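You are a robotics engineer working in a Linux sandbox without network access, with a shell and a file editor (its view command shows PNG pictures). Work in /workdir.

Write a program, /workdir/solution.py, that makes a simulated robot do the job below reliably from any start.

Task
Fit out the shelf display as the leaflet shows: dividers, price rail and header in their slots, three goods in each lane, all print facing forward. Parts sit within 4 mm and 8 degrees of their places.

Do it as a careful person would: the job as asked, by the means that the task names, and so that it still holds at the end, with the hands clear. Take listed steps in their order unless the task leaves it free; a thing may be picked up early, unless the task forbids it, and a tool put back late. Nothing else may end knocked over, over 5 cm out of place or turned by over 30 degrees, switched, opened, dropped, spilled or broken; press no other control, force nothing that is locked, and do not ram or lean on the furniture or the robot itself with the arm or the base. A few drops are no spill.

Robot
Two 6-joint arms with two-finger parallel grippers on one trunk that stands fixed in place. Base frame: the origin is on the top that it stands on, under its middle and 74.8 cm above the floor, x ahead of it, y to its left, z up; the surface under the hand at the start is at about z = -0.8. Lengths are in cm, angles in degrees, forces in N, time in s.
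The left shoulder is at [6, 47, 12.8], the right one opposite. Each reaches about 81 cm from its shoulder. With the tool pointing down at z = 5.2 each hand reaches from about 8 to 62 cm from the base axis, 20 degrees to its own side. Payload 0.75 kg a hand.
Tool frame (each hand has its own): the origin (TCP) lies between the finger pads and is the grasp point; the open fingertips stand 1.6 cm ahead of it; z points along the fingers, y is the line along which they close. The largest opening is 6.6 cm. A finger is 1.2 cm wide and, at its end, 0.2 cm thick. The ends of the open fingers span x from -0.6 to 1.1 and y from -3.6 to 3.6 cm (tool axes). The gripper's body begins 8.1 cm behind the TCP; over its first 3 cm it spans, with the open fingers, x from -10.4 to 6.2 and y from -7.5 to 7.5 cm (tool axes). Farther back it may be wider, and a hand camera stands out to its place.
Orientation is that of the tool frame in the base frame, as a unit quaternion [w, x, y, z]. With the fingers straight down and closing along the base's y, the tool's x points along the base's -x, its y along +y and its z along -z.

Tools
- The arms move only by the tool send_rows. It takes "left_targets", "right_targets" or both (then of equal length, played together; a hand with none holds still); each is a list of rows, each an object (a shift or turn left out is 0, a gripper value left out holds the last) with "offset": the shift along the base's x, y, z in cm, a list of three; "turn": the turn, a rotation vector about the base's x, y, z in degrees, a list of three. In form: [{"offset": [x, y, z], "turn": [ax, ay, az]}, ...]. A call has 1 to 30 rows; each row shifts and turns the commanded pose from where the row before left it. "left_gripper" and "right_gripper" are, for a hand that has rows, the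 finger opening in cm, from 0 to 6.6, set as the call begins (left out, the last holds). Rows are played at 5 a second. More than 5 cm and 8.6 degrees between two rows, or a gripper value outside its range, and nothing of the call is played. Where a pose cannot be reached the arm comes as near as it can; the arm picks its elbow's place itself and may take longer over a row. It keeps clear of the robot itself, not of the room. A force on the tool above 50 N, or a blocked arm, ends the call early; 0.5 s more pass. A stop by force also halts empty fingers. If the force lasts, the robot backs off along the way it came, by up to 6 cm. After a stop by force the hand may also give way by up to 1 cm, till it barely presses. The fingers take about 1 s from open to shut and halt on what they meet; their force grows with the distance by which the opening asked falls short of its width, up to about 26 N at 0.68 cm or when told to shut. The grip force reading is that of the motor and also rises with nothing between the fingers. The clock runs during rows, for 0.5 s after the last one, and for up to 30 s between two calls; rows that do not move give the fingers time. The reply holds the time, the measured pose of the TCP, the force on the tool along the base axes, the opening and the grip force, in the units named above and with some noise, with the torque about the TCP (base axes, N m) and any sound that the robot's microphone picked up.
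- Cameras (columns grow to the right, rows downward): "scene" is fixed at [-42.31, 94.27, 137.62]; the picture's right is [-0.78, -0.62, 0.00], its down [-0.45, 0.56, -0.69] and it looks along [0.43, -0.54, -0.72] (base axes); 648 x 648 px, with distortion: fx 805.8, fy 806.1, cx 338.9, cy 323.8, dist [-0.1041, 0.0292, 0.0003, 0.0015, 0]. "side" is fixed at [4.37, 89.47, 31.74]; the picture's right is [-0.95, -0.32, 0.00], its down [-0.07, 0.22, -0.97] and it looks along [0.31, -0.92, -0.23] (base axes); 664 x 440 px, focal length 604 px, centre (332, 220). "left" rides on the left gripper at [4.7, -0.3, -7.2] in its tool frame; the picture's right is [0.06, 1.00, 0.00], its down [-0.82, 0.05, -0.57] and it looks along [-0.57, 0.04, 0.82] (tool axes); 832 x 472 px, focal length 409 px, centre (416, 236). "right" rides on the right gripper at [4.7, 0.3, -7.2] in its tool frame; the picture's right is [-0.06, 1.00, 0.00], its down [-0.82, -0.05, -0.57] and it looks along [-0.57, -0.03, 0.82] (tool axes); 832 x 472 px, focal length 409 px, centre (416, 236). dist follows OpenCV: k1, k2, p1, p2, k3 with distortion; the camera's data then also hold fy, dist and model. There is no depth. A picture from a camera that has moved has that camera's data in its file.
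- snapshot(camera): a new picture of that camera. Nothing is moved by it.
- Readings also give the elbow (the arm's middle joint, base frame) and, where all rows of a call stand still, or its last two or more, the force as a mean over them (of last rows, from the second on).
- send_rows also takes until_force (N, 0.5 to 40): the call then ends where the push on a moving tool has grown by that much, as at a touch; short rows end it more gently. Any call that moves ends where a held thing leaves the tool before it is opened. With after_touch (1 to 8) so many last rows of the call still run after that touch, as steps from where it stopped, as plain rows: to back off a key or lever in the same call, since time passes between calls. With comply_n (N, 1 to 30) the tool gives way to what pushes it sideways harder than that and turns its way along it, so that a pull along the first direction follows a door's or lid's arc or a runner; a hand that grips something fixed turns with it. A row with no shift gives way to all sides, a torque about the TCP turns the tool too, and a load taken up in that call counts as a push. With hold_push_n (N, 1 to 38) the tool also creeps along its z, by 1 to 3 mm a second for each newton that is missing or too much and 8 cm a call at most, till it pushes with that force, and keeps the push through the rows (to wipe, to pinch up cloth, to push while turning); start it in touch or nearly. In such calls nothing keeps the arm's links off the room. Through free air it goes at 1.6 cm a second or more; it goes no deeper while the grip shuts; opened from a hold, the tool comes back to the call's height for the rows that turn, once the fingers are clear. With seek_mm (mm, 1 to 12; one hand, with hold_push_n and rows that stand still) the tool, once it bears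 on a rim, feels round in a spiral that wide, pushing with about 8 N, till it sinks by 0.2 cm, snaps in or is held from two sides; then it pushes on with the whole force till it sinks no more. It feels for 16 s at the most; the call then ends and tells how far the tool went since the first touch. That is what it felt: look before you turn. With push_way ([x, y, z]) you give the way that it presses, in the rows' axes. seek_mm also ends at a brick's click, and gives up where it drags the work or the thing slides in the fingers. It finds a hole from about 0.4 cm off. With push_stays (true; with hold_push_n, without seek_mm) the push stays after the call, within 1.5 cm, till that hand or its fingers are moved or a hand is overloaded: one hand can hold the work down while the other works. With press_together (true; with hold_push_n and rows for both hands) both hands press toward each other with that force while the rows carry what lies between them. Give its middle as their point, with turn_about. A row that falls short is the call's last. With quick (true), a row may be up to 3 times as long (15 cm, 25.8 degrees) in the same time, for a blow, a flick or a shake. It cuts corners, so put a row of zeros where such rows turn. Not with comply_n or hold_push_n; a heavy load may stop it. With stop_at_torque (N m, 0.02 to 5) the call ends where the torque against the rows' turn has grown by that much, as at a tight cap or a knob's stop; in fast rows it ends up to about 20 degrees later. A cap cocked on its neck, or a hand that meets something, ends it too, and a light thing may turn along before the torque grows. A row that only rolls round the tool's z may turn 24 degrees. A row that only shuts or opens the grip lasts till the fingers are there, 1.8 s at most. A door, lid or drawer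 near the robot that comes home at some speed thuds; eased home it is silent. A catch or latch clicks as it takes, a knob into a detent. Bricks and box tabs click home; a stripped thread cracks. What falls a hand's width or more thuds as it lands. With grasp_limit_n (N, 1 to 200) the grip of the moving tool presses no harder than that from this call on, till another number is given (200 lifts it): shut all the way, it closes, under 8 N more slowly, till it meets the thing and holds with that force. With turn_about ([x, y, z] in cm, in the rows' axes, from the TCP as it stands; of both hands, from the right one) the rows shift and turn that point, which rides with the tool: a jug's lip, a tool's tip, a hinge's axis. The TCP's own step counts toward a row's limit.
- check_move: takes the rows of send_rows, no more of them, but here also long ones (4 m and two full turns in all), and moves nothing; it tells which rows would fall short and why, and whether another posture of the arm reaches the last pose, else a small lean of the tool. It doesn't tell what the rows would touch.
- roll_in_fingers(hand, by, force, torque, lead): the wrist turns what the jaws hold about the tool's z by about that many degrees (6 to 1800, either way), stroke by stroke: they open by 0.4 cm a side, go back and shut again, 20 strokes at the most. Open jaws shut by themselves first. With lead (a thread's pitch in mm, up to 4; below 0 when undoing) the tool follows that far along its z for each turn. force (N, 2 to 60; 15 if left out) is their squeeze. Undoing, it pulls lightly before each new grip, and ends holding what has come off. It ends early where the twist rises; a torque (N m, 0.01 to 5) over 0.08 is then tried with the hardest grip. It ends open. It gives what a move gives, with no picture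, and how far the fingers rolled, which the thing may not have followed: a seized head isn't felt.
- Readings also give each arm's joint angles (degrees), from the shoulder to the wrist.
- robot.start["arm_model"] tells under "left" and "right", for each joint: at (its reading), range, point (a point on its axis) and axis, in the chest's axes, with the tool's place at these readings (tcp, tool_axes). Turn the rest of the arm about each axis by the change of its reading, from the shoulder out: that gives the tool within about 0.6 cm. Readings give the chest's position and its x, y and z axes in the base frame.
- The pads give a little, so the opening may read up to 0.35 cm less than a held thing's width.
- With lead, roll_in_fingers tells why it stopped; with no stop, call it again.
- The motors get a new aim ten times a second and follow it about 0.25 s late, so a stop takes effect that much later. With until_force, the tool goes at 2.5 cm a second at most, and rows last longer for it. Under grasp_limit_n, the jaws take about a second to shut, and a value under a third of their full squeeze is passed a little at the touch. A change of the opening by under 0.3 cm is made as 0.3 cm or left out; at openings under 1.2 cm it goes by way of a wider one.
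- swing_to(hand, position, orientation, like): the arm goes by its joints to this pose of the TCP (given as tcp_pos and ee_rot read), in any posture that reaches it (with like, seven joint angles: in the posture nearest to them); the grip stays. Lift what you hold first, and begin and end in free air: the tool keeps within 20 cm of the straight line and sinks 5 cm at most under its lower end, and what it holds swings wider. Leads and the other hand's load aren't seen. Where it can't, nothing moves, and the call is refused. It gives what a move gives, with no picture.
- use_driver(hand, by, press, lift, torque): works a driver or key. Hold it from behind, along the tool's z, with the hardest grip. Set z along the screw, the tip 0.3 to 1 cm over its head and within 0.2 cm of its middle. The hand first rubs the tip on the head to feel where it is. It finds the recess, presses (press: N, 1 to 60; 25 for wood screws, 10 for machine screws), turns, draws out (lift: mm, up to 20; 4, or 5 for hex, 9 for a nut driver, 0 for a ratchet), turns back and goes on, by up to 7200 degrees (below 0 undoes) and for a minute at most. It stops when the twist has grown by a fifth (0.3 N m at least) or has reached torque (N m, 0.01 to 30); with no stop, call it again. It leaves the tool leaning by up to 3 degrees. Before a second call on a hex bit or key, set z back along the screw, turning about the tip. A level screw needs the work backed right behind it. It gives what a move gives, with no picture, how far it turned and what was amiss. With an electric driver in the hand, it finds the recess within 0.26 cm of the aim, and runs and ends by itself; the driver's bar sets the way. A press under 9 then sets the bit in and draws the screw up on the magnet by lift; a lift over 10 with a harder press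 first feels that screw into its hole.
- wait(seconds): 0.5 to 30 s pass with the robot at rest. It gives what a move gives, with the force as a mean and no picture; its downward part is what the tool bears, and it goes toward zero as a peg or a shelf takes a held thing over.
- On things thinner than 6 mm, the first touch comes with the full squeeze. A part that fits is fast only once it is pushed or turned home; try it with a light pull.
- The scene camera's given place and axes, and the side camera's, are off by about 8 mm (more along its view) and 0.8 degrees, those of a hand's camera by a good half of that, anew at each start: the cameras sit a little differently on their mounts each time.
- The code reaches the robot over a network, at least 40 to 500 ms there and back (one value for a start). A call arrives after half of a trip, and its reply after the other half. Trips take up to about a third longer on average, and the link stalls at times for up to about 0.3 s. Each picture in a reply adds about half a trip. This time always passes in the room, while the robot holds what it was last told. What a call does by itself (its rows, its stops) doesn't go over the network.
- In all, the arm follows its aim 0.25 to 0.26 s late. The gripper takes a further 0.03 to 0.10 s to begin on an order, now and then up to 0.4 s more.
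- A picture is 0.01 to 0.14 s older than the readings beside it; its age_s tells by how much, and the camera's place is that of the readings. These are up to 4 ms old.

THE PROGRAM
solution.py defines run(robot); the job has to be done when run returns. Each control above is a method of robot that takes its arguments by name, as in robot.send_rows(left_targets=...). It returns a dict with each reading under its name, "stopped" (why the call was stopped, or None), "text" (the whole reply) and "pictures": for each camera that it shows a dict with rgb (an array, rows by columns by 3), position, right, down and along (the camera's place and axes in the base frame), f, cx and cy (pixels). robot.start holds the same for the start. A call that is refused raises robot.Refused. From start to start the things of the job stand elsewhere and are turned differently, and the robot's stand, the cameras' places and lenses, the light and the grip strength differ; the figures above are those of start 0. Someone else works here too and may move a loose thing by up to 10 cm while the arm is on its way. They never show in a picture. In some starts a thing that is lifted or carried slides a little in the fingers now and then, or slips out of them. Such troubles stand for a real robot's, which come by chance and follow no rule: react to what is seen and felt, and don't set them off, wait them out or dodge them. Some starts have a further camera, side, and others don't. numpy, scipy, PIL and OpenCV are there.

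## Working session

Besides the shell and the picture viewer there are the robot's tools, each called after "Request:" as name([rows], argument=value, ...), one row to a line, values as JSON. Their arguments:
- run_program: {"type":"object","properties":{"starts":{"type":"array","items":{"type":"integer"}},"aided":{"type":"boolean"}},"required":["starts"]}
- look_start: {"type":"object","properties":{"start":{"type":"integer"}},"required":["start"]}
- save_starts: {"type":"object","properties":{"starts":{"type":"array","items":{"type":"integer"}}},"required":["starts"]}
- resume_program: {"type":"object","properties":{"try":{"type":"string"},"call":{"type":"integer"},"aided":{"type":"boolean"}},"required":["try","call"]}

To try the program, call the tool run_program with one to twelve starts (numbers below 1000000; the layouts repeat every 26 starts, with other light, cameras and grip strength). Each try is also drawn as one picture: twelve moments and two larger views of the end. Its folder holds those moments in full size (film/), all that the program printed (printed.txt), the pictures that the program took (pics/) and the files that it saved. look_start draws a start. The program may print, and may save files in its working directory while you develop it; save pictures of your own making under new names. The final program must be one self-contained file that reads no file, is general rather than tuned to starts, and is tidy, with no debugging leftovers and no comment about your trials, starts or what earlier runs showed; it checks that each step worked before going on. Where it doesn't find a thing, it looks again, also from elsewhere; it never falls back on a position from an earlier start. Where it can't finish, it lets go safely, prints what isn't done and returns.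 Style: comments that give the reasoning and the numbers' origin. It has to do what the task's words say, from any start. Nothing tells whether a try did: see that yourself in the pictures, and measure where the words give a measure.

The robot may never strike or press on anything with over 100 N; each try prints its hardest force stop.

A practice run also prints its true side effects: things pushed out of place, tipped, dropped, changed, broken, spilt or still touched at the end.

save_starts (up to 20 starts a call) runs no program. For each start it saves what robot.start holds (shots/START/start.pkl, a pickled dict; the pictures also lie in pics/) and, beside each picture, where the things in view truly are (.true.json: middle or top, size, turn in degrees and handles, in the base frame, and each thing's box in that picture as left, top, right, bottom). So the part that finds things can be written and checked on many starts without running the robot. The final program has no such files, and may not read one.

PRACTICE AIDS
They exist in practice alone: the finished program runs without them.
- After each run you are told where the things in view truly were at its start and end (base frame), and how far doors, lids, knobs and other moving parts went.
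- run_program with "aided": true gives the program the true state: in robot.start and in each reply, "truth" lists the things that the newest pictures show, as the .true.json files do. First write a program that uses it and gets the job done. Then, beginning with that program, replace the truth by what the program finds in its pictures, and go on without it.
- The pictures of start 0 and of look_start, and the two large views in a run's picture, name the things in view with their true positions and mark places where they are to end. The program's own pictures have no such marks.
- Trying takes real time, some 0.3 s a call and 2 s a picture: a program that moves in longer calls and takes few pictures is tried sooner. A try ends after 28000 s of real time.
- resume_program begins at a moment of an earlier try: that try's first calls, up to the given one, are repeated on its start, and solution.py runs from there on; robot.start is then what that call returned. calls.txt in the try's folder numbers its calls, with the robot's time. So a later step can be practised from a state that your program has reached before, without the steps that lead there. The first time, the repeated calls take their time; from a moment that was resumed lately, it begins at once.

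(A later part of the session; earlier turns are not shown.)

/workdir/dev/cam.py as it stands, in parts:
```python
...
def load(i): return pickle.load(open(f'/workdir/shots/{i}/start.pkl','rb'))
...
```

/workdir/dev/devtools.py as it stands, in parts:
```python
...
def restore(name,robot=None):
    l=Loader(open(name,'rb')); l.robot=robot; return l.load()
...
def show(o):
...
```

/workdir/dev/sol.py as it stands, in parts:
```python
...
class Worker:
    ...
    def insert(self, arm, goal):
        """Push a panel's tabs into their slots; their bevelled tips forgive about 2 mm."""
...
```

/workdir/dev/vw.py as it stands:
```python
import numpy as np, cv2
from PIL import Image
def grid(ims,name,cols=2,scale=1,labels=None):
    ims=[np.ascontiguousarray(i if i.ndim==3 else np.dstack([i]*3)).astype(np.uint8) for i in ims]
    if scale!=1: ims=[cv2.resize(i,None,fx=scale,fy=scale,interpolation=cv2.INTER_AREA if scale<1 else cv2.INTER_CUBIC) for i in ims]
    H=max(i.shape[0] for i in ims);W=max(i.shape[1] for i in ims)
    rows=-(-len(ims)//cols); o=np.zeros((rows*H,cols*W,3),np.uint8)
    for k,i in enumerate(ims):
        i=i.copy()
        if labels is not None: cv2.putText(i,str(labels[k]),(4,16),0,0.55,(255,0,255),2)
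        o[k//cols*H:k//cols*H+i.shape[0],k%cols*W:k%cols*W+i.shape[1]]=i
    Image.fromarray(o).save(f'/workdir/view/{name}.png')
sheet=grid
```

```bash
cd /workdir/dev && cat src/j_plan.py src/k_work.py src/l_job.py; cat m_all.py devtools.py build.py o.sh pv.py
```

```text
# ---------------------------------------------------------------------------
# Choosing grips. Where no one grip serves both for taking a part and for putting
# it in place, goods are set down and taken anew, and panels change hands in the air.
# ---------------------------------------------------------------------------

RISES = np.array([0, 4.5, 8, 12, 17.0])  # out of a slot, over a divider, and at last over all goods
BACK_OFF = 5.5  # takes the fingertips well clear of a panel
RELAY_COST = 3.0  # as much as a hand tilted by 60 degrees at both ends

Grip = namedtuple("Grip", "arm grasp width cost")  # `grasp` is the tool's pose in the part's frame
Plan = namedtuple("Plan", "cost first station second", defaults=(np.inf, None, None, None))


def posture_costs(arm, tools, required, solids, gaps, strict=True):
    """What each column of tool poses costs the arm; infinite unless the first `required` poses can be had."""
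    joints = arm.joints_for(tools, passes=1)
    reach = joint_room(joints)
    usable = np.flatnonzero((reach[:required] > 3 * strict).all(0))
    room = np.full(tools.shape[1], -1.0)
    if len(usable):
        room[usable] = arm.room(joints[:2, usable], solids, gaps[usable]).min(0) + 0.25 * (not strict)
    # Tilted with its camera on top, the hand still sees what it takes, so that way is the cheaper.
    tilt = (180 - lean(tools[0])) / np.where(tools[0, :, Z, X] > 0, 50, 28)
    costs = tilt**2 + 0.3 / np.maximum(room, 0.05) + 4 / np.maximum(reach[0], 1) + 0.6 * (reach < 2).sum(0)
    return np.where(room > 0.05, costs, np.inf)


class Planner:
    def __init__(self, scene):
        self.scene, self.random = scene, np.random.default_rng(1)

    def costs(self, thing, grips, poses, in_air=False, strict=True):
        """What it costs to take or leave the thing with each grip, at one pose or at one for each."""
        scene, costs = self.scene, np.full(len(grips), np.inf)
        arms, grasps, widths, _ = map(np.array, zip(*grips))
        tools = poses @ grasps
        for arm in scene.arms:
            own = (arms == arm) & (in_air | (np.abs(tools[:, Z, Y]) < 0.15))
            if own.any() and in_air:
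                costs[own] = posture_costs(arm, tools[own] @ shift(z=-np.array([[0], [BACK_OFF]])), 2,
                                           [solid.grown(MARGIN) for solid in scene.obstacles(thing) + scene.goods_layer],
                                           widths[own] + 4)
            elif own.any():
                costs[own] = posture_costs(arm, shift(z=RISES[:, None]) @ tools[own], 2 if thing.kind is HEADER else 3,
                                           scene.obstacles(thing), widths[own] + 0.8, strict)
        return costs

    def plan(self, thing, goal):
        """The cheapest way to get the thing to `goal`, from where it stands or as it is held."""
        every = [Grip(arm, *each) for arm in self.scene.arms for each in zip(*thing.grasps())]
        own = np.array([grip.cost for grip in every])
        # A panel goes into its slots best from an upright hand at its middle.
        care = 3 if thing.kind in PANELS else 1
        leaving = care * (own + self.costs(thing, every, goal))
        if holder := self.scene.holder(thing):
            firsts, taking = [holder.grip_used._replace(grasp=inverse(holder.hold))], np.zeros(1)
            direct = care * (firsts[0].cost + self.costs(thing, firsts, goal, strict=False))
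        else:
            firsts, taking = every, own + self.costs(thing, every, thing.pose)
            direct = taking + leaving
        best = Plan(direct.min(), firsts[direct.argmin()])
        if best.cost > taking.min() + leaving.min() + RELAY_COST:
            best = min(best, self.relay(thing, firsts, taking, every, leaving), key=lambda plan: plan.cost)
        return best

    def relay(self, thing, firsts, taking, seconds, leaving):
        """The cheapest of many random ways to change from one of the first grips to one of the second."""
        in_air, count = thing.kind in PANELS, 2500
        rows, columns = (np.argsort(costs)[:min(80, np.isfinite(costs).sum())] for costs in (taking, leaving))
        firsts, seconds = [firsts[k] for k in rows], [seconds[k] for k in columns]
        pairs = taking[rows, None] + leaving[columns]
        if in_air:
            arms, grasps, _, _ = map(np.array, zip(*seconds))
            balls = hand_balls(grasps, 3.0)
            for row, first in zip(pairs, firsts):
                row[(arms == first.arm) | (room_among(hand_solids(first.grasp, 3.0), *balls) < 0.8)] = np.inf
        if not np.isfinite(pairs).any():
            return Plan()
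        odds = np.exp((pairs.min() - pairs.ravel()) / 1.5)
        row, column = np.divmod(self.random.choice(pairs.size, count, p=odds / odds.sum()), len(seconds))
        stations, costs = self.stations(thing, count)
        costs += RELAY_COST + pairs[row, column]
        for grips, chosen in ((firsts, row), (seconds, column)):
            if (alive := np.isfinite(costs)).any():
                costs[alive] += 0.5 * self.costs(thing, [grips[k] for k in chosen[alive]], stations[alive], in_air)
        for k in np.argsort(costs)[:np.isfinite(costs).sum()]:
            plan = Plan(costs[k], firsts[row[k]], stations[k], seconds[column[k]])
            if not in_air or arms_apart(plan):
                return plan
        return Plan()

    def stations(self, thing, count):
        """Random poses for changing grips, and their costs: free spots of the table, or the air over it."""
        scene, uniform = self.scene, self.random.uniform
        if thing.kind in PANELS:
            poses = (scene.bench @ shift(uniform(-18, 4, count), uniform(-22, 26, count), uniform(18, 30, count))
                     @ turn(Z, uniform(0, 360, count)) @ turn(X, uniform(-35, 35, count)))
            balls = thing.balls(np.eye(4))
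            room = room_among(scene.obstacles(thing) + scene.goods_layer, place(poses, balls[:, :3]), balls[:, 3])
            return poses, np.where(room > MARGIN + 0.5, (lean(poses) / 40)**2, np.inf)
        spots = scene.bench @ shift(uniform(-30, 12, 4 * count), uniform(-40, 30, 4 * count))
        room = room_among(scene.screens(thing), place(spots, [[0, 0, 1], [0, 0, 8], [0, 0, 15]]), 3.5 + 1.5)
        best = np.argsort(-room)[:count]
        poses = spots[best] @ turn(Z, uniform(0, 360, count))
        way = norm(origin(poses) - origin(scene.bench), axis=-1)
        return poses, np.where(room[best] > 0, way / 30 - room[best] / FAR + 1, np.inf)


def arms_apart(plan):
    giver, taker = plan.first.arm, plan.second.arm
    joints = [grip.arm.joints_for(plan.station @ grip.grasp @ shift(z=-np.array([0, BACK_OFF]))) for grip in plan[1::2]]
    return all(taker.room(joints[1], giver.solids(posture, 3.0), 3.0).min() > 0.7 for posture in joints[0])


# ---------------------------------------------------------------------------
# Handling the parts.
# ---------------------------------------------------------------------------

SQUEEZE = {True: 200, False: 15}


class Worker:
    def __init__(self, scene, mover):
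        self.scene, self.mover = scene, mover

    def overhead(self, arm, tool):
        """The tool pose straight above `tool` that clears the goods, or the highest that the arm can have."""
        scene, tools = self.scene, shift(z=np.arange(1, 19.0)) @ tool
        joints = arm.joints_for(tools)
        load = None if arm.load is None else arm.load.balls(arm.hold)
        rooms = arm.room(np.nan_to_num(joints), scene.obstacles(arm.load), arm.gap)
        possible = np.cumprod((joint_room(joints) > 0) & (rooms > min(rooms[0], 1) - 0.4)).sum()
        clear = arm.room(np.nan_to_num(joints), scene.goods_layer + scene.screens(arm.load)[len(scene.robot):], arm.gap, load)
        return tools[max(min(possible - 1, (clear < min(MARGIN, clear.max())).sum()), 0)]

    def come_over(self, arm, tool):
        top = self.overhead(arm, tool)
        self.mover.make_room(arm, blend(tool, top, [0, 0.5, 1]))
        self.mover.go(arm, arm.joints_for(top))

    def rise(self, arm):
        """Lift the hand straight up, slowly as long as it is among other things."""
        start, top = arm.tool, self.overhead(arm, arm.tool)
        if stride(start, top) > 5:
            arm.glide(shift(z=4) @ start, 0.6, free=False)
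        arm.glide(top, 1.5, free=False)

    def close_on(self, thing, grip):
        arm = grip.arm
        arm.grip(0, grasp_limit_n=SQUEEZE[thing.kind in PANELS])
        if abs(arm.gap - grip.width + 0.15) > 0.55:
            raise Setback(f"the fingers closed to {arm.gap:.1f} cm on a {thing.kind.name} {grip.width:.1f} cm wide")
        arm.load, arm.hold, arm.grip_used = thing, inverse(grip.grasp), grip

    def last_look(self, arm, thing, spread):
        """Check from just before the thing that it is still there; this also cancels the arm's own error."""
        view, screens, known = self.mover.snap(arm), self.scene.screens(thing), thing.pose
        if view.sees(thing.points(), screens).mean() > 0.2:
            merit, _ = thing.locate([view], spread, screens)
            if merit < 0.1 or norm(origin(thing.pose) - origin(known)) > 0.9:
                thing.pose = known
                raise Setback(f"a {thing.kind.name} has moved")

    def pick(self, thing, grip):
        arm = grip.arm
        if arm.gap < WIDEST - 0.2:
            arm.grip(WIDEST)
        tool = thing.pose @ grip.grasp
        self.come_over(arm, tool)
        height = thing.points(200)[:, Z].max() + 3.5 - origin(tool)[Z]
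        if origin(arm.tool)[Z] > origin(tool)[Z] + height + 1:
            arm.glide(shift(z=height) @ tool, 1.5)
        self.last_look(arm, thing, MEASURED)
        tool = thing.pose @ grip.grasp
        if grip.width + 1.7 < WIDEST - 0.3:
            arm.grip(grip.width + 1.7)
        arm.settle(shift(z=min(height - 1, origin(arm.tool)[Z] - origin(tool)[Z])) @ tool, within=0.2)
        arm.settle(tool)
        self.close_on(thing, grip)
        self.rise(arm)

    def release(self, arm, pose):
        gap = arm.grip_used.width + (1.3 if arm.load.kind in PANELS else 0.7)
        arm.load.pose, arm.load = pose, None
        arm.grip(gap)

    def hand_over(self, thing, plan):
        giver, taker = plan.first.arm, plan.second.arm
        tool = plan.station @ inverse(giver.hold)
        self.mover.make_room(giver, tool[None])
        self.mover.go(giver, giver.joints_for(tool))
        views = [self.mover.snap(giver)] + self.watch(giver, thing.points(), [])
        self.measure_hold(giver, views)
        self.mover.go(taker, taker.joints_for(thing.pose @ plan.second.grasp @ shift(z=-BACK_OFF)))
        self.last_look(taker, thing, MEASURED)
        taker.grip(2.0)
        taker.settle(thing.pose @ plan.second.grasp)
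        self.close_on(thing, plan.second)
        self.release(giver, thing.pose)
        giver.glide(giver.tool @ shift(z=-BACK_OFF), 0.8, free=False)

    def watch(self, arm, points, tools):
        """Have the other hand look at the arm's load, from where it won't be in the way of these tool poses."""
        thing, other = arm.load, self.scene.other(arm)
        keep_off = [solid for tool in tools for solid in arm.solids(arm.joints_for(tool))]
        front = heading(thing.pose) + 180
        if thing.kind is DIVIDER and (other.shoulder - origin(thing.pose)) @ thing.pose[:3, X] > 0:
            front += 180
        for spread in (50, 180):
            if views := self.mover.look(other, points, (17, 36), elevation=(15, 60), azimuth=(front - spread, front + spread),
                                        subject=thing, keep_off=keep_off):
                return views
        return []

    def measure_hold(self, arm, views):
        thing = arm.load
        merit, _ = thing.locate(views, held(arm.hold), self.scene.screens(thing))
        if merit > 0.2:
            arm.hold = inverse(arm.tool) @ thing.pose
        thing.pose = arm.tool @ arm.hold

    def bring(self, arm, goal, entry):
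        """Carry the load to `entry`, above its goal, and measure how it sits in the hand. Gives the arms that see it."""
        thing = arm.load
        self.come_over(arm, shift(z=origin(goal)[Z] - origin(entry)[Z]) @ entry @ inverse(arm.hold))
        arm.glide(entry @ inverse(arm.hold), 1.5)
        tool = goal @ inverse(arm.hold)
        views = self.watch(arm, np.vstack([thing.points(20), thing.outline(goal)]), [tool, self.overhead(arm, tool)])
        views.append(self.mover.snap(arm))
        self.measure_hold(arm, views)
        return [view.arm for view in views]

    def put(self, arm, pose, within=0.12):
        arm.settle(pose @ inverse(arm.hold), origin(arm.hold), within)

    def set_down(self, arm, goal, ahead):
        """Stand the load at `goal`, coming down `ahead` cm before it to keep off the row behind."""
        watchers = self.bring(arm, goal, goal @ shift(-ahead, 0, 7.5))
        self.put(arm, goal @ shift(-0.3 * ahead, 0, 5.8), 0.2)  # just over the dividers
        self.put(arm, goal @ shift(z=3.5))  # just over the price rail
        arm.glide(goal @ shift(z=0.8) @ inverse(arm.hold))
        self.measure_hold(arm, [self.mover.snap(each) for each in watchers])
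        self.put(arm, goal @ shift(z=0.4))
        arm.glide(goal @ shift(z=-0.15) @ inverse(arm.hold), 0.3, free=False)
        self.release(arm, goal)
        self.rise(arm)

    def insert(self, arm, goal):
        """Push a panel's tabs into their slots; their bevelled tips forgive about 2 mm."""
        thing = arm.load
        tab = -thing.kind.bottom * thing.scale
        # It comes down a little aside: a divider ends 1 mm before the back bar, and the others pass the dividers' ends.
        aside = shift(*self.scene.display[:3, X] * (0.6 if thing.kind is HEADER else -0.6)) @ goal
        watchers = self.bring(arm, goal, aside @ shift(z=tab + 1.7))
        self.put(arm, aside @ shift(z=tab + 0.5), 0.2)
        self.put(arm, goal @ shift(z=tab + 0.45), 0.07)
        arm.glide(goal @ shift(z=tab - 0.6) @ inverse(arm.hold), 0.2, free=False)
        if difference(goal, thing.pose)[Z] > tab - 0.2:
            raise Setback(f"the tabs of the {thing.kind.name} missed their slots")
        for press in (0.5, 1.0, 1.5):  # the arm presses with some 15 N for each cm that it is kept from its aim
            arm.glide(goal @ shift(z=-press) @ inverse(arm.hold), 0.3, free=False)
            self.measure_hold(arm, [self.mover.snap(each) for each in watchers])
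            if standing_out(thing, goal) < 0.2:
                break
        if standing_out(thing, goal) > 0.6:
            raise Setback(f"the {thing.kind.name} does not go into its slots")
        arm.glide(arm.tool, free=False)
        self.release(arm, thing.pose)
        self.rise(arm)


def standing_out(panel, goal):
    """How far the higher end of the panel is above its place."""
    return (panel.outline(panel.pose) - panel.outline(goal))[:, Z].max()


# ---------------------------------------------------------------------------
# The job, in the leaflet's order.
# ---------------------------------------------------------------------------

ROWS = (5.13, 0.0, -5.13)  # three goods share a divider's length
# The can goes in last in each row: the fingers reach it over its lower neighbours, but not them past it.
LANES = ((BOX, -LANE), (BOTTLE, LANE), (CAN, 0.0))
# Each step: the kind of part, then x, y, z and heading of its place in the display.
STEPS = ([(DIVIDER, 0, y, 0, 90) for y in DIVIDER_LINES] + [(RAIL, RAIL_LINE, 0, 0, 0)]
         + [(kind, x, y, 0, 0) for x in ROWS for kind, y in LANES] + [(HEADER, HEADER_LINE, 0, BACK_BAR_HEIGHT, 0)])


class Job:
    def __init__(self, robot):
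        link = Link(robot)
        self.scene = Scene([Arm(link, "left"), Arm(link, "right")])
        self.mover, self.planner = Mover(self.scene), Planner(self.scene)
        self.finder, self.worker = Finder(self.scene, self.mover), Worker(self.scene, self.mover)
        self.done = {}  # the part that each finished step has put in place

    def goal(self, step):
        return self.scene.display @ shift(*np.multiply(step[1:4], self.scene.scale)) @ turn(Z, step[4])

    def choose(self, kind, goal):
        spare = [thing for thing in self.scene.things if thing.kind is kind and thing not in self.done.values()]
        for thing in spare:
            if self.scene.holder(thing) or norm(origin(thing.pose) - origin(goal)) < 3:
                return thing
        return min(spare, key=lambda thing: self.planner.plan(thing, goal).cost) if len(spare) > 1 else spare[0]

    def advance(self, step):
        """Bring a part for this step one stage nearer to its place."""
        kind, goal = step[0], self.goal(step)
        thing = self.choose(kind, goal)
        for _ in range(8):
            arm = self.scene.holder(thing)
            if arm is None:
                self.finder.inspect(thing)
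                off = difference(goal, thing.pose)
                if norm(off[:3]) < 0.27 and norm(off[3:]) < 5:
                    self.done[step] = thing
                    return
            plan = self.planner.plan(thing, goal)
            if not np.isfinite(plan.cost):
                raise Setback(f"no way to get a {kind.name} to its place")
            if arm is None:
                self.worker.pick(thing, plan.first)
            elif plan.second is None:
                self.worker.insert(arm, goal) if kind in PANELS else self.worker.set_down(arm, goal, 2.0)
            elif kind in PANELS:
                self.worker.hand_over(thing, plan)
            else:
                self.worker.set_down(arm, plan.station, 0.0)
def main(robot):
    trace(sol)
    R=open('/workdir/dev/resume.txt').read().split()
    if robot.start['t']>1:
        job=restore(f'/workdir/runs/{R[0]}/ck{R[1]}.pkl',robot); job.scene.arms[0].link.reading=robot.start; robot.n=int(R[1])
    else:
        job=Job(robot)
        for a in job.scene.arms: a.reset_aim()
        job.finder.survey()
    for step in STEPS:
        if step in job.done: continue
        save(job,f'ck{robot.n}.pkl'); print('CK',robot.n,show(step),'t',robot.t)
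        try: job.advance(step)
        except Setback:
            save(job,f'ck{robot.n}.pkl'); print('CK',robot.n); raise
        print('OFF',step[0].name,difference(job.goal(step),job.done[step].pose))
    for a in job.scene.arms: job.mover.park(a)
import sys,pickle,time,os
import numpy as np, cv2
cv2.setNumThreads(1)
np.set_printoptions(suppress=True,precision=2,linewidth=200)
class Pic(np.ndarray):
    pass
PATHS={}   # id-free lookup: picture fingerprint -> file
def finger(a): return (a.shape,a[::37,::41].tobytes()[:600])
class Saver(pickle.Pickler):
    def persistent_id(s,o):
        if isinstance(o,Recorder): return ('robot',)
        if type(o).__name__=='Kind': return ('kind',o.name)
        if isinstance(o,np.ndarray) and o.ndim==3 and o.dtype==np.uint8 and finger(o) in PATHS: return ('pic',PATHS[finger(o)])
class Loader(pickle.Unpickler):
    robot=None
    def persistent_load(s,p):
        if p[0]=='robot': return s.robot
        if p[0]=='kind':
            import sol; return [k for k in sol.PANELS+sol.GOODS if k.name==p[1]][0]
        if not hasattr(s,'c'): s.c={}
        if p[1] not in s.c:
            a=np.ascontiguousarray(cv2.imread(p[1])[...,::-1]); PATHS[finger(a)]=p[1]; s.c[p[1]]=a
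        return s.c[p[1]]
def save(o,name):
    with open(name,'wb') as f: Saver(f).dump(o)
def restore(name,robot=None):
    l=Loader(open(name,'rb')); l.robot=robot; return l.load()
class Recorder:
    def __init__(s,robot):
        s.r=robot; s.start=robot.start; s.Refused=robot.Refused; s.n=0; s.log=[]; s.truth=robot.start.get('truth')
        s.stdout=sys.stdout; sys.stdout=open('out.txt','w',buffering=1); s.t0=time.time(); s.t=0
        s.note(robot.start); Recorder.me=s
    def note(s,r):
        os.makedirs('own',exist_ok=True)
        for k,p in r.get('pictures',{}).items():
            f=PATHS[finger(p['rgb'])]=os.path.abspath(f'own/{s.n:03d}_{k}.png'); cv2.imwrite(f,p['rgb'][...,::-1])
    def __getattr__(s,name):
        f=getattr(s.r,name)
        def g(**a):
            s.n+=1
            r=f(**a); s.note(r)
            if 'truth' in r: s.truth=r['truth']
            s.t=r.get('t',s.t)
            s.log.append((s.n,name,a,{k:v for k,v in r.items() if k!='pictures'}))
            return r
        return g
    def close(s):
        pickle.dump(s.log,open('log.pkl','wb'))
        print('calls',s.n,'t',s.t,'real',round(time.time()-s.t0),'cpu',round(time.process_time()))
        sys.stdout.flush(); sys.stdout=s.stdout
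NAMES={'shelf divider':'divider','price rail':'price rail','header board':'header','dish soap bottle':'bottle','scouring powder can':'can','soap pad box':'box'}
def show(o):
    import sol
    if isinstance(o,sol.Arm): return o.side
    if isinstance(o,sol.Kind): return o.name
    if isinstance(o,sol.Thing): return f'{o.kind.name}{show(o.pose)}'
    if isinstance(o,sol.View): return os.path.basename(PATHS.get(finger(o.rgb),'view'))[:-4]
    if isinstance(o,sol.Solid): return f'solid{show(o.pose)}{o.half}'
    if isinstance(o,np.ndarray):
        if o.shape==(4,4): return '<%.2f %.2f %.2f h%.1f l%.1f>'%(*sol.origin(o),sol.heading(o),sol.lean(o))
        return str(o.round(2)) if o.size<=6 else f'#{o.shape}'
    if isinstance(o,(list,tuple)): return '['+','.join(show(x) for x in o)+']' if len(o)<7 else f'[{len(o)}]'
    if isinstance(o,float): return '%.3f'%o
    return str(o)[:40]
DEPTH=[0]
def trace(sol,skip=('Mover.waypoints','Mover.route','Mover.viewpoint','Mover.go','Mover.make_room','Finder.missing','Finder.idle_arms','Finder.look','Finder.locate','Planner.costs','Planner.stations','Planner.rise')):
    def wrap(name,f):
        if hasattr(f,'traced'): return f
        def g(*a,**k):
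            R=Recorder.me; t=time.process_time(); n=R.n; d=DEPTH[0]; DEPTH[0]+=1
            head=' '.join(show(x) for x in a if not type(x).__name__ in('Mover','Finder','Planner','Worker','Job','Calibration'))
            try: r=f(*a,**k); out=show(r)+(' '+show(a[0].pose) if name=='Thing.locate' else ''); return r
            except BaseException as e: out='!! '+repr(e); raise
            finally:
                DEPTH[0]-=1
                if not(name=='Mover.snap' and d and sys._getframe(1).f_code.co_name=='look') and not(name=='Mover.park' and n==R.n): print(f'{n:4d}-{R.n:<4d}'+' '*d,name.split('.')[-1],head,'->',out,'(%.1fs)'%(time.process_time()-t) if time.process_time()-t>.5 else '')
        g.traced=True; return g
    for c in ('Mover','Finder','Planner','Worker','Job'):
        C=getattr(sol,c,None)
        for k,f in list(vars(C).items()) if C else []:
            if callable(f) and not k.startswith('_') and f'{c}.{k}' not in skip and not isinstance(f,staticmethod): setattr(C,k,wrap(f'{c}.{k}',f))
    sol.Thing.locate=wrap('Thing.locate',sol.Thing.locate); sol.Calibration.solve=wrap('Calibration.solve',sol.Calibration.solve); sol.sight_leaflet=wrap('sight_leaflet',sol.sight_leaflet)
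def compare(scene,robot):
    import sol
    T={}
    for n,name,a,r in robot.log:
        for t in r.get('truth') or []: T[(t['name'],tuple(np.round(t['centre'])))]=t
    for u in scene.things:
        C=[t for t in T.values() if NAMES.get(t['name'])==u.kind.name]
        if C:
            t=min(C,key=lambda t:np.linalg.norm(np.subtract(t['centre'][:2],sol.origin(u.pose)[:2])))
            print('CMP',u.kind.name,sol.origin(u.pose)[:2]-t['centre'][:2],round(sol.wrap(sol.heading(u.pose)-t['yaw']-90,180 if u.kind.name=='divider' else 360),1))
    for t in T.values():
        if t['name']=='leaflet':
            w,d,h=t['size']; P=sol.shift(*t['centre'][:2],t['foot_top_z'][0])@sol.turn(2,t['yaw']+90); L=scene.fittings[-1]
            print('CMP leaflet',(sol.place(L.pose,np.array([[-1,-1,-1],[-1,1,-1]])*L.half)-sol.place(P,[[-d/2,-w/2,0],[-d/2,w/2,0]])).ravel())
"""build.py [dev-main]: concatenates src into dev/builds/bNNN.py and writes solution.py"""
import sys,glob,os,hashlib
src=''.join(open(f).read() for f in sorted(glob.glob('/workdir/dev/src/*.py')))
open('/workdir/dev/sol.py','w').write(src)
if len(sys.argv)>1:
    if sys.argv[1]=='-': sys.exit()
    open('/workdir/solution.py','w').write(open('/workdir/dev/shim.py').read()+open(sys.argv[1]).read())
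else: open('/workdir/solution.py','w').write(src)
print(src.count('\n'),'lines')
#!/bin/bash
# o.sh RUN : print trace
sed -E 's/ #\([0-9, ]*\)//g' /workdir/runs/$1/out.txt | cut -c1-${2:-170}
import sys,glob,cv2
sys.path.insert(0,'/workdir/dev')
from vw import sheet
F=[glob.glob(f'/workdir/runs/{sys.argv[1]}/own/{int(n):03d}_*')[0] for n in sys.argv[2:]]
sheet([cv2.imread(f)[...,::-1] for f in F],'a',1 if len(F)<2 else 2 if len(F)<7 else 3,1 if len(F)<3 else .8 if len(F)<7 else .6,labels=[f.split('/')[-1] for f in F])
```

```bash
cd /workdir/dev && cat shim.py; ls ../runs; ./o.sh 018_start9 | awk '/^CK/{f=1} f' | head -120
```

```text
import os
os.environ['OPENBLAS_NUM_THREADS']='1'
import sys,pickle,time,traceback
sys.path.insert(0,'/workdir/dev')
import sol
from sol import *
from devtools import *
def run(robot):
    rec=Recorder(robot)
    try: main(rec)
    except BaseException:
        traceback.print_exc(file=sys.stdout); print(traceback.format_exc()[-500:],file=rec.stdout)
    finally: rec.close()
002_start1
004_start0
005_start0
006_start0
006_start5
007_start0
008_start0
009_start0
010_start0
011_start0
012_start0
012_start17
012_start18
012_start21
012_start7
012_start9
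013_start17
013_start9
014_start0
014_start3
015_start0
016_start0
017_start0
018_start17
018_start3
018_start9
CK 64 [divider,0,-9.900,0,90] t 204.9
  64-64    goal [divider,0,-9.900,0,90] -> <34.44 -10.13 1.44 h93.8 l0.0> 
  64-64      relay divider<25.96 34.60 1.52 h93.8 l0.4> [532] [532] -> [7.493,[left,<0.00 4.78 3.76 h90.0 l140.0>,0.304,0.444],<24.83 -5.92 21.71 h8.8 l8.7>,[right,<0.00 
  64-64     plan divider<25.96 34.60 1.52 h93.8 l0.4> <34.44 -10.13 1.44 h93.8 l0.0> -> [7.493,[left,<0.00 4.78 3.76 h90.0 l140.0>,0.304,0.444],<24.83 -5.92 21.71 h8.8 l8
  64-64      relay divider<26.27 30.52 1.48 h93.7 l0.7> [532] [532] -> [7.310,[left,<0.00 4.78 3.76 h90.0 l140.0>,0.304,0.444],<24.71 -12.09 21.62 h37.2 l2.5>,[right,<0.0
  64-64     plan divider<26.27 30.52 1.48 h93.7 l0.7> <34.44 -10.13 1.44 h93.8 l0.0> -> [7.310,[left,<0.00 4.78 3.76 h90.0 l140.0>,0.304,0.444],<24.71 -12.09 21.62 h37.2 
  64-64      relay divider<26.75 22.41 1.42 h93.8 l0.3> [532] [532] -> [8.438,[left,<0.00 6.66 3.99 h90.0 l160.0>,0.304,1.000],<33.79 -5.09 17.91 h10.0 l0.9>,[right,<0.00
  64-64     plan divider<26.75 22.41 1.42 h93.8 l0.3> <34.44 -10.13 1.44 h93.8 l0.0> -> [8.438,[left,<0.00 6.66 3.99 h90.0 l160.0>,0.304,1.000],<33.79 -5.09 17.91 h10.0 l
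  64-64      relay divider<26.52 26.49 1.38 h93.7 l0.4> [532] [532] -> [8.815,[left,<0.00 6.66 3.99 h90.0 l160.0>,0.304,1.000],<27.31 -6.14 19.13 h47.4 l0.5>,[right,<0.00
  64-64     plan divider<26.52 26.49 1.38 h93.7 l0.4> <34.44 -10.13 1.44 h93.8 l0.0> -> [8.815,[left,<0.00 6.66 3.99 h90.0 l160.0>,0.304,1.000],<27.31 -6.14 19.13 h47.4 l
  64-64    choose divider <34.44 -10.13 1.44 h93.8 l0.0> -> divider<26.27 30.52 1.48 h93.7 l0.7> (0.9s)
  64-66     look left [18,34] -> [066_left] 
  66-69     look left [18,34] -> [069_left] 
  69-69     locate divider<26.27 30.52 1.48 h93.7 l0.7> [066_left,069_left] [35] -> [0.862,0.862] <26.20 30.58 1.43 h93.8 l0.5> 
  64-69    inspect divider<26.27 30.52 1.48 h93.7 l0.7> -> None 
  69-69     relay divider<26.20 30.58 1.43 h93.8 l0.5> [532] [532] -> [8.056,[left,<0.00 4.78 3.76 h90.0 l140.0>,0.304,0.444],<20.71 18.44 24.19 h-0.2 l32.3>,[right,<0.00
  69-69    plan divider<26.20 30.58 1.43 h93.8 l0.5> <34.44 -10.13 1.44 h93.8 l0.0> -> [8.056,[left,<0.00 4.78 3.76 h90.0 l140.0>,0.304,0.444],<20.71 18.44 24.19 h-0.2 l3
  69-69      overhead left <21.43 30.23 5.18 h-174.9 l139.9> -> <21.43 30.23 10.18 h-174.9 l139.9> 
  69-72     come_over left <21.43 30.23 5.18 h-174.9 l139.9> -> None 
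  72-73      snap left -> 073_left 
  73-73      locate divider<26.20 30.58 1.43 h93.8 l0.5> [073_left] [35] -> [0.764,0.764] <26.33 30.50 1.39 h93.8 l0.5> 
  72-73     last_look left divider<26.20 30.58 1.43 h93.8 l0.5> -> None 
  76-77     close_on divider<26.33 30.50 1.39 h93.8 l0.5> [left,<0.00 4.78 3.76 h90.0 l140.0>,0.304,0.444] -> None 
  77-77      overhead left <21.61 30.11 5.10 h-175.0 l139.8> -> <21.61 30.11 8.10 h-175.0 l139.8> 
  77-78     rise left -> None 
  69-78    pick divider<26.20 30.58 1.43 h93.8 l0.5> [left,<0.00 4.78 3.76 h90.0 l140.0>,0.304,0.444] -> None 
  78-78     relay divider<26.43 30.51 4.34 h93.4 l0.5> [[left,<0.00 4.78 3.76 h90.0 l140.0>,0.304,0.444]] [0.] [532] -> [5.653,[left,<0.00 4.78 3.76 h90.0 l140.0>,0.304,0
  78-78    plan divider<26.43 30.51 4.34 h93.4 l0.5> <34.44 -10.13 1.44 h93.8 l0.0> -> [5.653,[left,<0.00 4.78 3.76 h90.0 l140.0>,0.304,0.444],<27.19 -10.67 19.56 h54.2 l
  78-80     park right -> None 
  82-83     snap left -> 083_left 
  83-85      look right [17,36] -> [085_right] 
  83-85     watch left [] -> [085_right] 
  85-85      locate divider<27.16 -10.60 18.88 h54.5 l4.1> [083_left,085_right] [35] -> [0.738,0.738] <27.04 -10.51 18.83 h54.3 l4.3> 
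  85-85     measure_hold left [083_left,085_right] -> None 
  86-87      snap right -> 087_right 
  87-87      locate divider<27.04 -10.51 18.83 h54.3 l4.3> [087_right] [35] -> [0.862,0.862] <27.27 -10.69 18.84 h54.4 l4.4> 
  86-87     last_look right divider<27.04 -10.51 18.83 h54.3 l4.3> -> None 
  90-91     close_on divider<27.27 -10.69 18.84 h54.4 l4.4> [right,<0.00 -4.41 4.15 h0.0 l180.0>,0.304,0.444] -> None 
  91-92     release left <27.27 -10.69 18.84 h54.4 l4.4> -> None 
  78-93    hand_over divider<26.43 30.51 4.34 h93.4 l0.5> [5.653,[left,<0.00 4.78 3.76 h90.0 l140.0>,0.304,0.444],<27.19 -10.67 19.56 h54.2 l3.6>,[right,<0.00 -4.41 4.15 
  93-93    plan divider<27.27 -10.69 18.84 h54.4 l4.4> <34.44 -10.13 1.44 h93.8 l0.0> -> [2.059,[right,<0.00 -4.41 4.15 h0.0 l180.0>,0.304,0.444],None,None] 
  93-93       overhead right <38.24 -9.88 5.59 h0.0 l180.0> -> <38.24 -9.88 21.59 h0.0 l180.0> 
  93-94      come_over right <38.24 -9.88 5.59 h0.0 l180.0> -> None 
  95-95      overhead right <38.84 -9.84 5.59 h0.0 l180.0> -> <38.84 -9.84 21.59 h0.0 l180.0> 
  95-98       look left [17,36] -> [098_left] 
  95-98      watch right [<38.84 -9.84 5.59 h0.0 l180.0>,<38.84 -9.84 21.59 h0.0 l180.0>] -> [098_left] 
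  98-99      snap right -> 099_right 
  99-99       locate divider<33.93 -9.96 4.41 h94.0 l0.2> [098_left,099_right] [35] -> [0.588,0.588] <33.67 -9.99 4.49 h93.9 l0.2> 
  99-99      measure_hold right [098_left,099_right] -> None 
  93-99     bring right <34.44 -10.13 1.44 h93.8 l0.0> <33.84 -10.17 4.26 h93.8 l0.0> -> [left,right] 
  99-100    put right <33.84 -10.17 3.06 h93.8 l0.0> 0.200 -> None 
 100-102    put right <34.44 -10.13 3.01 h93.8 l0.0> 0.070 -> None 
 104-105    snap left -> 105_left 
 105-106    snap right -> 106_right 
 106-106     locate divider<34.51 -10.16 1.43 h93.8 l0.1> [105_left,106_right] [35] -> [0.632,0.632] <34.44 -10.16 1.42 h93.9 l0.4> 
 106-106    measure_hold right [105_left,106_right] -> None 
 107-108    release right <34.45 -10.16 1.42 h93.9 l0.4> -> None 
 108-108     overhead right <39.13 -9.88 5.52 h59.0 l179.7> -> <39.13 -9.88 17.52 h59.0 l179.7> 
 108-110    rise right -> None 
  93-110   insert right <34.44 -10.13 1.44 h93.8 l0.0> -> None 
 110-113    look right [18,34] -> [113_right] 
 113-115    look right [18,34] -> [115_right] 
 115-115    locate divider<34.45 -10.16 1.42 h93.9 l0.4> [113_right,115_right] [35] -> [0.785,0.785] <34.44 -10.16 1.41 h93.7 l0.4> 
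 110-115   inspect divider<34.45 -10.16 1.42 h93.9 l0.4> -> None 
  64-115  advance [divider,0,-9.900,0,90] -> None (2.5s)
 115-115  goal [divider,0,-9.900,0,90] -> <34.44 -10.13 1.44 h93.8 l0.0> 
OFF divider [-0.02 -0.   -0.03 -0.33  0.19 -0.04]
CK 115 [divider,0,-3.300,0,90] t 321.5
 115-115   goal [divider,0,-3.300,0,90] -> <34.00 -3.45 1.44 h93.8 l0.0> 
 115-115     relay divider<25.96 34.60 1.52 h93.8 l0.4> [532] [532] -> [10.993,[left,<0.00 4.78 3.76 h90.0 l140.0>,0.304,0.444],<20.23 -2.01 21.88 h-45.4 l15.0>,[right,<0
 115-115    plan divider<25.96 34.60 1.52 h93.8 l0.4> <34.00 -3.45 1.44 h93.8 l0.0> -> [5.503,[left,<0.00 0.47 4.08 h90.0 l170.0>,0.304,0.000],None,None] 
 115-115     relay divider<26.75 22.41 1.42 h93.8 l0.3> [532] [532] -> [10.918,[left,<0.00 4.78 3.76 h90.0 l140.0>,0.304,0.444],<25.84 -4.34 24.89 h4.9 l14.4>,[right,<0.0
 115-115    plan divider<26.75 22.41 1.42 h93.8 l0.3> <34.00 -3.45 1.44 h93.8 l0.0> -> [5.492,[left,<0.00 1.94 4.23 h-90.0 l160.0>,0.304,0.111],None,None] 
 115-115     relay divider<26.52 26.49 1.38 h93.7 l0.4> [532] [532] -> [11.075,[left,<0.00 4.78 3.76 h90.0 l140.0>,0.304,0.444],<33.54 -3.04 18.62 h20.9 l4.8>,[right,<0.0
 115-115    plan divider<26.52 26.49 1.38 h93.7 l0.4> <34.00 -3.45 1.44 h93.8 l0.0> -> [5.526,[left,<0.00 1.94 4.23 h-90.0 l160.0>,0.304,0.111],None,None] 
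 115-115   choose divider <34.00 -3.45 1.44 h93.8 l0.0> -> divider<26.75 22.41 1.42 h93.8 l0.3> (0.8s)
 115-117    look left [18,34] -> [117_left] 
 117-119    look left [18,34] -> [119_left] 
 119-119    locate divider<26.75 22.41 1.42 h93.8 l0.3> [117_left,119_left] [35] -> [0.867,0.867] <26.74 22.39 1.58 h93.8 l0.2> 
 115-119   inspect divider<26.75 22.41 1.42 h93.8 l0.3> -> None 
 119-119    relay divider<26.74 22.39 1.58 h93.8 l0.2> [532] [532] -> [10.796,[left,<0.00 4.78 3.76 h90.0 l140.0>,0.304,0.444],<33.14 -7.39 19.04 h7.2 l7.2>,[right,<0.00 
 119-119   plan divider<26.74 22.39 1.58 h93.8 l0.2> <34.00 -3.45 1.44 h93.8 l0.0> -> [5.492,[left,<0.00 1.94 4.23 h-90.0 l160.0>,0.304,0.111],None,None] 
 119-119     overhead left <24.82 22.27 5.82 h2.9 l160.1> -> <24.82 22.27 15.82 h2.9 l160.1> 
 119-121    come_over left <24.82 22.27 5.82 h2.9 l160.1> -> None 
 122-123     snap left -> 123_left 
 123-123     locate divider<26.74 22.39 1.58 h93.8 l0.2> [123_left] [35] -> [0.584,0.584] <26.61 22.45 1.55 h93.8 l0.2> 
 122-123    last_look left divider<26.74 22.39 1.58 h93.8 l0.2> -> None 
 126-127    close_on divider<26.61 22.45 1.55 h93.8 l0.2> [left,<0.00 1.94 4.23 h-90.0 l160.0>,0.304,0.111] -> None 
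 127-127     overhead left <24.72 22.25 5.66 h3.5 l159.9> -> <24.72 22.25 10.66 h3.5 l159.9> 
 127-128    rise left -> None 
 119-128   pick divider<26.74 22.39 1.58 h93.8 l0.2> [left,<0.00 1.94 4.23 h-90.0 l160.0>,0.304,0.111] -> None 
 128-128    relay divider<26.74 22.34 6.65 h94.0 l0.1> [[left,<0.00 1.94 4.23 h-90.0 l160.0>,0.304,0.111]] [0.] [532] -> [inf,None,None,None] 
 128-128   plan divider<26.74 22.34 6.65 h94.0 l0.1> <34.00 -3.45 1.44 h93.8 l0.0> -> [4.538,[left,<0.00 1.94 4.23 h-90.0 l160.0>,0.304,0.111],None,None] 
 128-128      overhead left <31.46 -3.62 5.67 h3.8 l160.0> -> <31.46 -3.62 18.67 h3.8 l160.0> 
 128-129     come_over left <31.46 -3.62 5.67 h3.8 l160.0> -> None 
 130-130     overhead left <32.06 -3.58 5.67 h3.8 l160.0> -> <32.06 -3.58 18.67 h3.8 l160.0> 
 130-135      look right [17,36] -> [135_right] 
 130-135     watch left [<32.06 -3.58 5.67 h3.8 l160.0>,<32.06 -3.58 18.67 h3.8 l160.0>] -> [135_right] 
 135-136     snap left -> 136_left 
 136-136      locate divider<33.55 -3.67 4.08 h93.5 l0.4> [135_right,136_left] [35] -> [0.649,0.649] <33.81 -3.66 4.27 h93.6 l0.7> 
 136-136     measure_hold left [135_right,136_left] -> None 
 128-136    bring left <34.00 -3.45 1.44 h93.8 l0.0> <33.40 -3.49 4.26 h93.8 l0.0> -> [right,left] 
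 136-137    put left <33.40 -3.49 3.06 h93.8 l0.0> 0.200 -> None 
 137-140    put left <34.00 -3.45 3.01 h93.8 l0.0> 0.070 -> !! Setback('something holds the left hand up') 
 128-140   insert left <34.00 -3.45 1.44 h93.8 l0.0> -> !! Setback('something holds the left hand up') 
 115-140  advance [divider,0,-3.300,0,90] -> !! Setback('something holds the left hand up') (1.7s)
CK 140
Traceback (most recent call last):
  File "solution.py", line 10, in run
    try: main(rec)
         ~~~~^^^^^
  File "solution.py", line 26, in main
    try: job.advance(step)
         ~~~~~~~~~~~^^^^^^
  File "/workdir/dev/devtools.py", line 72, in g
    try: r=f(*a,**k); out=show(r)+(' '+show(a[0].pose) if name=='Thing.locate' else ''); return r
           ~^^^^^^^^
  File "/workdir/dev/sol.py", line 1794, in advance
    self.worker.insert(arm, goal) if kind in PANELS else self.worker.set_down(arm, goal, 2.0)
    ~~~~~~~~~~~~~~~~~~^^^^^^^^^^^
```

View /workdir/start0/pics/000_scene.png

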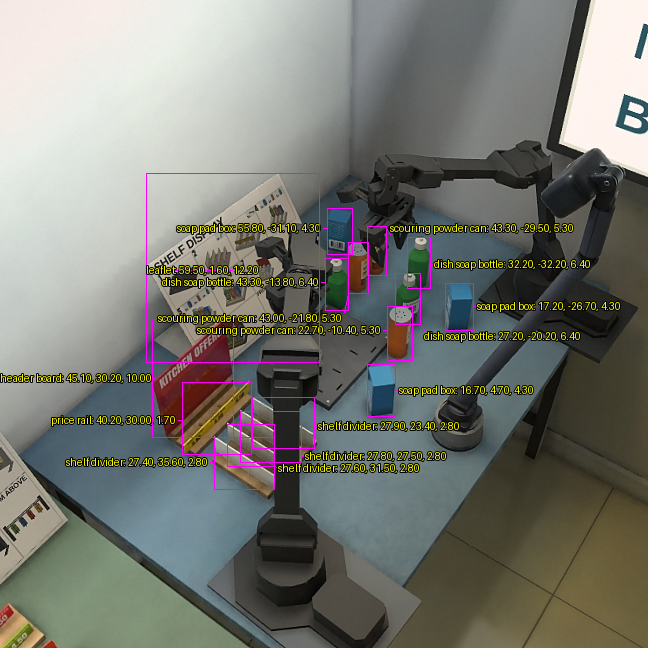

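```bash
cd /workdir/dev && cat > lg.py <<'E'
"""lg.py RUN a b: readings of calls a..b in calibrated frame"""
import sys,pickle,glob,re
sys.path.insert(0,'/workdir/dev')
import sol
from sol import *
from devtools import *
run=sys.argv[1]; a,b=int(sys.argv[2]),int(sys.argv[3])
log=pickle.load(open(f'/workdir/runs/{run}/log.pkl','rb'))
ck=sorted(glob.glob(f'/workdir/runs/{run}/ck*.pkl'),key=lambda f:int(re.findall(r'ck(\d+)',f)[0]))[0]
job=restore(ck); arms={x.side:x for x in job.scene.arms}
for n,name,args,r in log:
    if a<=n<=b:
        if name!='send_rows': print(n,name,args); continue
        side='left' if 'left_targets' in args else 'right'; A=arms[side]; A.link.reading=r
        rows=args[side+'_targets']
        print(n,side,len(rows),'d',np.sum([x['offset'] for x in rows],0),'->',show(A.tool),'F',r[side+'_force'],'gap',r[side+'_finger_gap'],r[side+'_grasp_force'],'t',r['t'],r['stopped'] or '',{k:v for k,v in args.items() if 'targets' not in k} or '', r.get('sound') or '')
E
python lg.py 018_start9 128 140; ./o.sh 018_start3 | tail -52 | head -36;
```

```text
128 left 8 d [ 0.53 -0.28  6.21] -> <24.80 22.21 10.87 h3.6 l159.9> F [-0.5, 0.9, -2.4] gap 0.2 27.0 t 351.5   
129 left 23 d [  5.88 -25.34   7.85] -> <31.39 -3.48 18.60 h5.2 l160.2> F [-2.0, 6.5, -3.0] gap 0.2 27.2 t 356.9   
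130 left 11 d [  0.23  -0.27 -10.94] -> <31.61 -3.82 8.30 h5.9 l159.9> F [0.0, -1.5, 1.5] gap 0.2 27.2 t 359.7   
131 right 6 d [ 0.18 -0.01  3.45] -> <16.60 -13.05 24.14 h25.5 l149.1> F [-0.7, 0.4, -2.3] gap 6.61 0.0 t 361.9   
132 right 30 d [ 19.25 -10.31   2.94] -> <37.03 -24.24 27.79 h-77.7 l126.7> F [3.2, 1.1, 1.1] gap 6.61 0.0 t 368.5   
133 right 3 d [ 0.34 -0.3   0.22] -> <37.34 -24.43 28.09 h-77.8 l125.5> F [3.3, 0.5, 1.7] gap 6.61 0.0 t 369.8   
134 right 7 d [ 2.03  6.9  -4.92] -> <39.25 -18.02 23.28 h-77.2 l125.3> F [0.3, -1.2, 0.3] gap 6.61 0.0 t 371.9   
135 snapshot {'camera': 'right'}
136 snapshot {'camera': 'left'}
137 left 6 d [-0.55 -0.08 -0.19] -> <31.29 -3.60 6.76 h4.3 l159.9> F [2.5, -6.8, 1.0] gap 0.2 27.5 t 374.3   
138 left 5 d [ 1.39 -0.45  1.58] -> <32.04 -4.01 7.62 h-4.4 l159.5> F [-0.8, -1.7, -1.4] gap 0.2 27.1 t 376.0   
139 left 5 d [-0.95  0.79 -1.76] -> <31.74 -3.27 6.85 h6.1 l160.0> F [2.4, -4.9, -0.1] gap 0.2 26.8 t 377.7   
140 left 5 d [ 0.32 -0.79  0.14] -> <31.85 -3.84 7.45 h-2.5 l159.8> F [-2.4, 6.8, -1.5] gap 0.2 26.8 t 379.4   
CK 164 [divider,0,9.900,0,90] t 389.0
 164-164   goal [divider,0,9.900,0,90] -> <33.63 13.52 1.42 h95.0 l0.0> 
 164-164   choose divider <33.63 13.52 1.42 h95.0 l0.0> -> divider<25.96 37.91 1.52 h95.3 l0.4> 
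 164-166    look left [18,34] -> [166_left] 
 166-168    look left [18,34] -> [168_left] 
 168-168    locate divider<25.96 37.91 1.52 h95.3 l0.4> [166_left,168_left] [35] -> [0.792,0.792] <26.01 37.83 1.38 h95.1 l0.3> 
 164-168   inspect divider<25.96 37.91 1.52 h95.3 l0.4> -> None 
 168-168   plan divider<26.01 37.83 1.38 h95.1 l0.3> <33.63 13.52 1.42 h95.0 l0.0> -> [0.840,[left,<0.00 -0.35 4.23 h0.0 l180.0>,0.312,0.000],None,None] 
 168-168     overhead left <26.34 37.86 5.62 h-1.7 l179.7> -> <26.34 37.86 6.62 h-1.7 l179.7> 
 168-169    come_over left <26.34 37.86 5.62 h-1.7 l179.7> -> None 
 169-170     snap left -> 170_left 
 170-170     locate divider<26.01 37.83 1.38 h95.1 l0.3> [170_left] [35] -> [0.803,0.803] <25.86 37.89 1.39 h95.1 l0.3> 
 169-170    last_look left divider<26.01 37.83 1.38 h95.1 l0.3> -> None 
 174-175    close_on divider<25.86 37.89 1.39 h95.1 l0.3> [left,<0.00 -0.35 4.23 h0.0 l180.0>,0.312,0.000] -> None 
 175-175     overhead left <26.14 37.94 5.60 h6.6 l179.7> -> <26.14 37.94 9.60 h6.6 l179.7> 
 175-176    rise left -> None 
 168-176   pick divider<26.01 37.83 1.38 h95.1 l0.3> [left,<0.00 -0.35 4.23 h0.0 l180.0>,0.312,0.000] -> None 
 176-176   plan divider<25.70 37.98 5.27 h94.8 l0.3> <33.63 13.52 1.42 h95.0 l0.0> -> [0.572,[left,<0.00 -0.35 4.23 h0.0 l180.0>,0.312,0.000],None,None] 
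 176-176      overhead left <33.38 13.50 5.65 h0.0 l180.0> -> <33.38 13.50 22.65 h0.0 l180.0> 
 176-178     come_over left <33.38 13.50 5.65 h0.0 l180.0> -> None 
 179-179     overhead left <33.97 13.55 5.65 h0.0 l180.0> -> <33.97 13.55 22.65 h0.0 l180.0> 
 179-181      look right [17,36] -> [181_right] 
 179-181     watch left [<33.97 13.55 5.65 h0.0 l180.0>,<33.97 13.55 22.65 h0.0 l180.0>] -> [181_right] 
 181-182     snap left -> 182_left 
 182-182      locate divider<33.12 13.43 4.24 h95.0 l0.3> [181_right,182_left] [35] -> [0.553,0.553] <33.23 13.52 4.24 h95.0 l1.0> 
 182-182     measure_hold left [181_right,182_left] -> None 
 176-182    bring left <33.63 13.52 1.42 h95.0 l0.0> <33.03 13.47 4.26 h95.0 l0.0> -> [right,left] 
 182-183    put left <33.03 13.47 3.06 h95.0 l0.0> 0.200 -> None 
 183-185    put left <33.63 13.52 3.01 h95.0 l0.0> 0.070 -> None 
 176-186   insert left <33.63 13.52 1.42 h95.0 l0.0> -> !! Setback('the tabs of the divider missed their slots') 
 164-186  advance [divider,0,9.900,0,90] -> !! Setback('the tabs of the divider missed their slots') (0.6s)
CK 186
Traceback (most recent call last):
  File "solution.py", line 10, in run
    try: main(rec)
         ~~~~^^^^^
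```

```bash
cd /workdir/dev && python pv.py 018_start9 135 136; ls ../runs/018_start9 ../runs/018_start9/film
```

```text
../runs/018_start9:
calls.txt
ck115.pkl
ck140.pkl
ck64.pkl
film
film.png
log.pkl
out.txt
own
pics
printed.txt
solution.py

../runs/018_start9/film:
00_0s.png
01_29s.png
02_54s.png
03_79s.png
04_101s.png
05_130s.png
06_151s.png
07_187s.png
08_228s.png
09_274s.png
10_326s.png
11_379s.png
```

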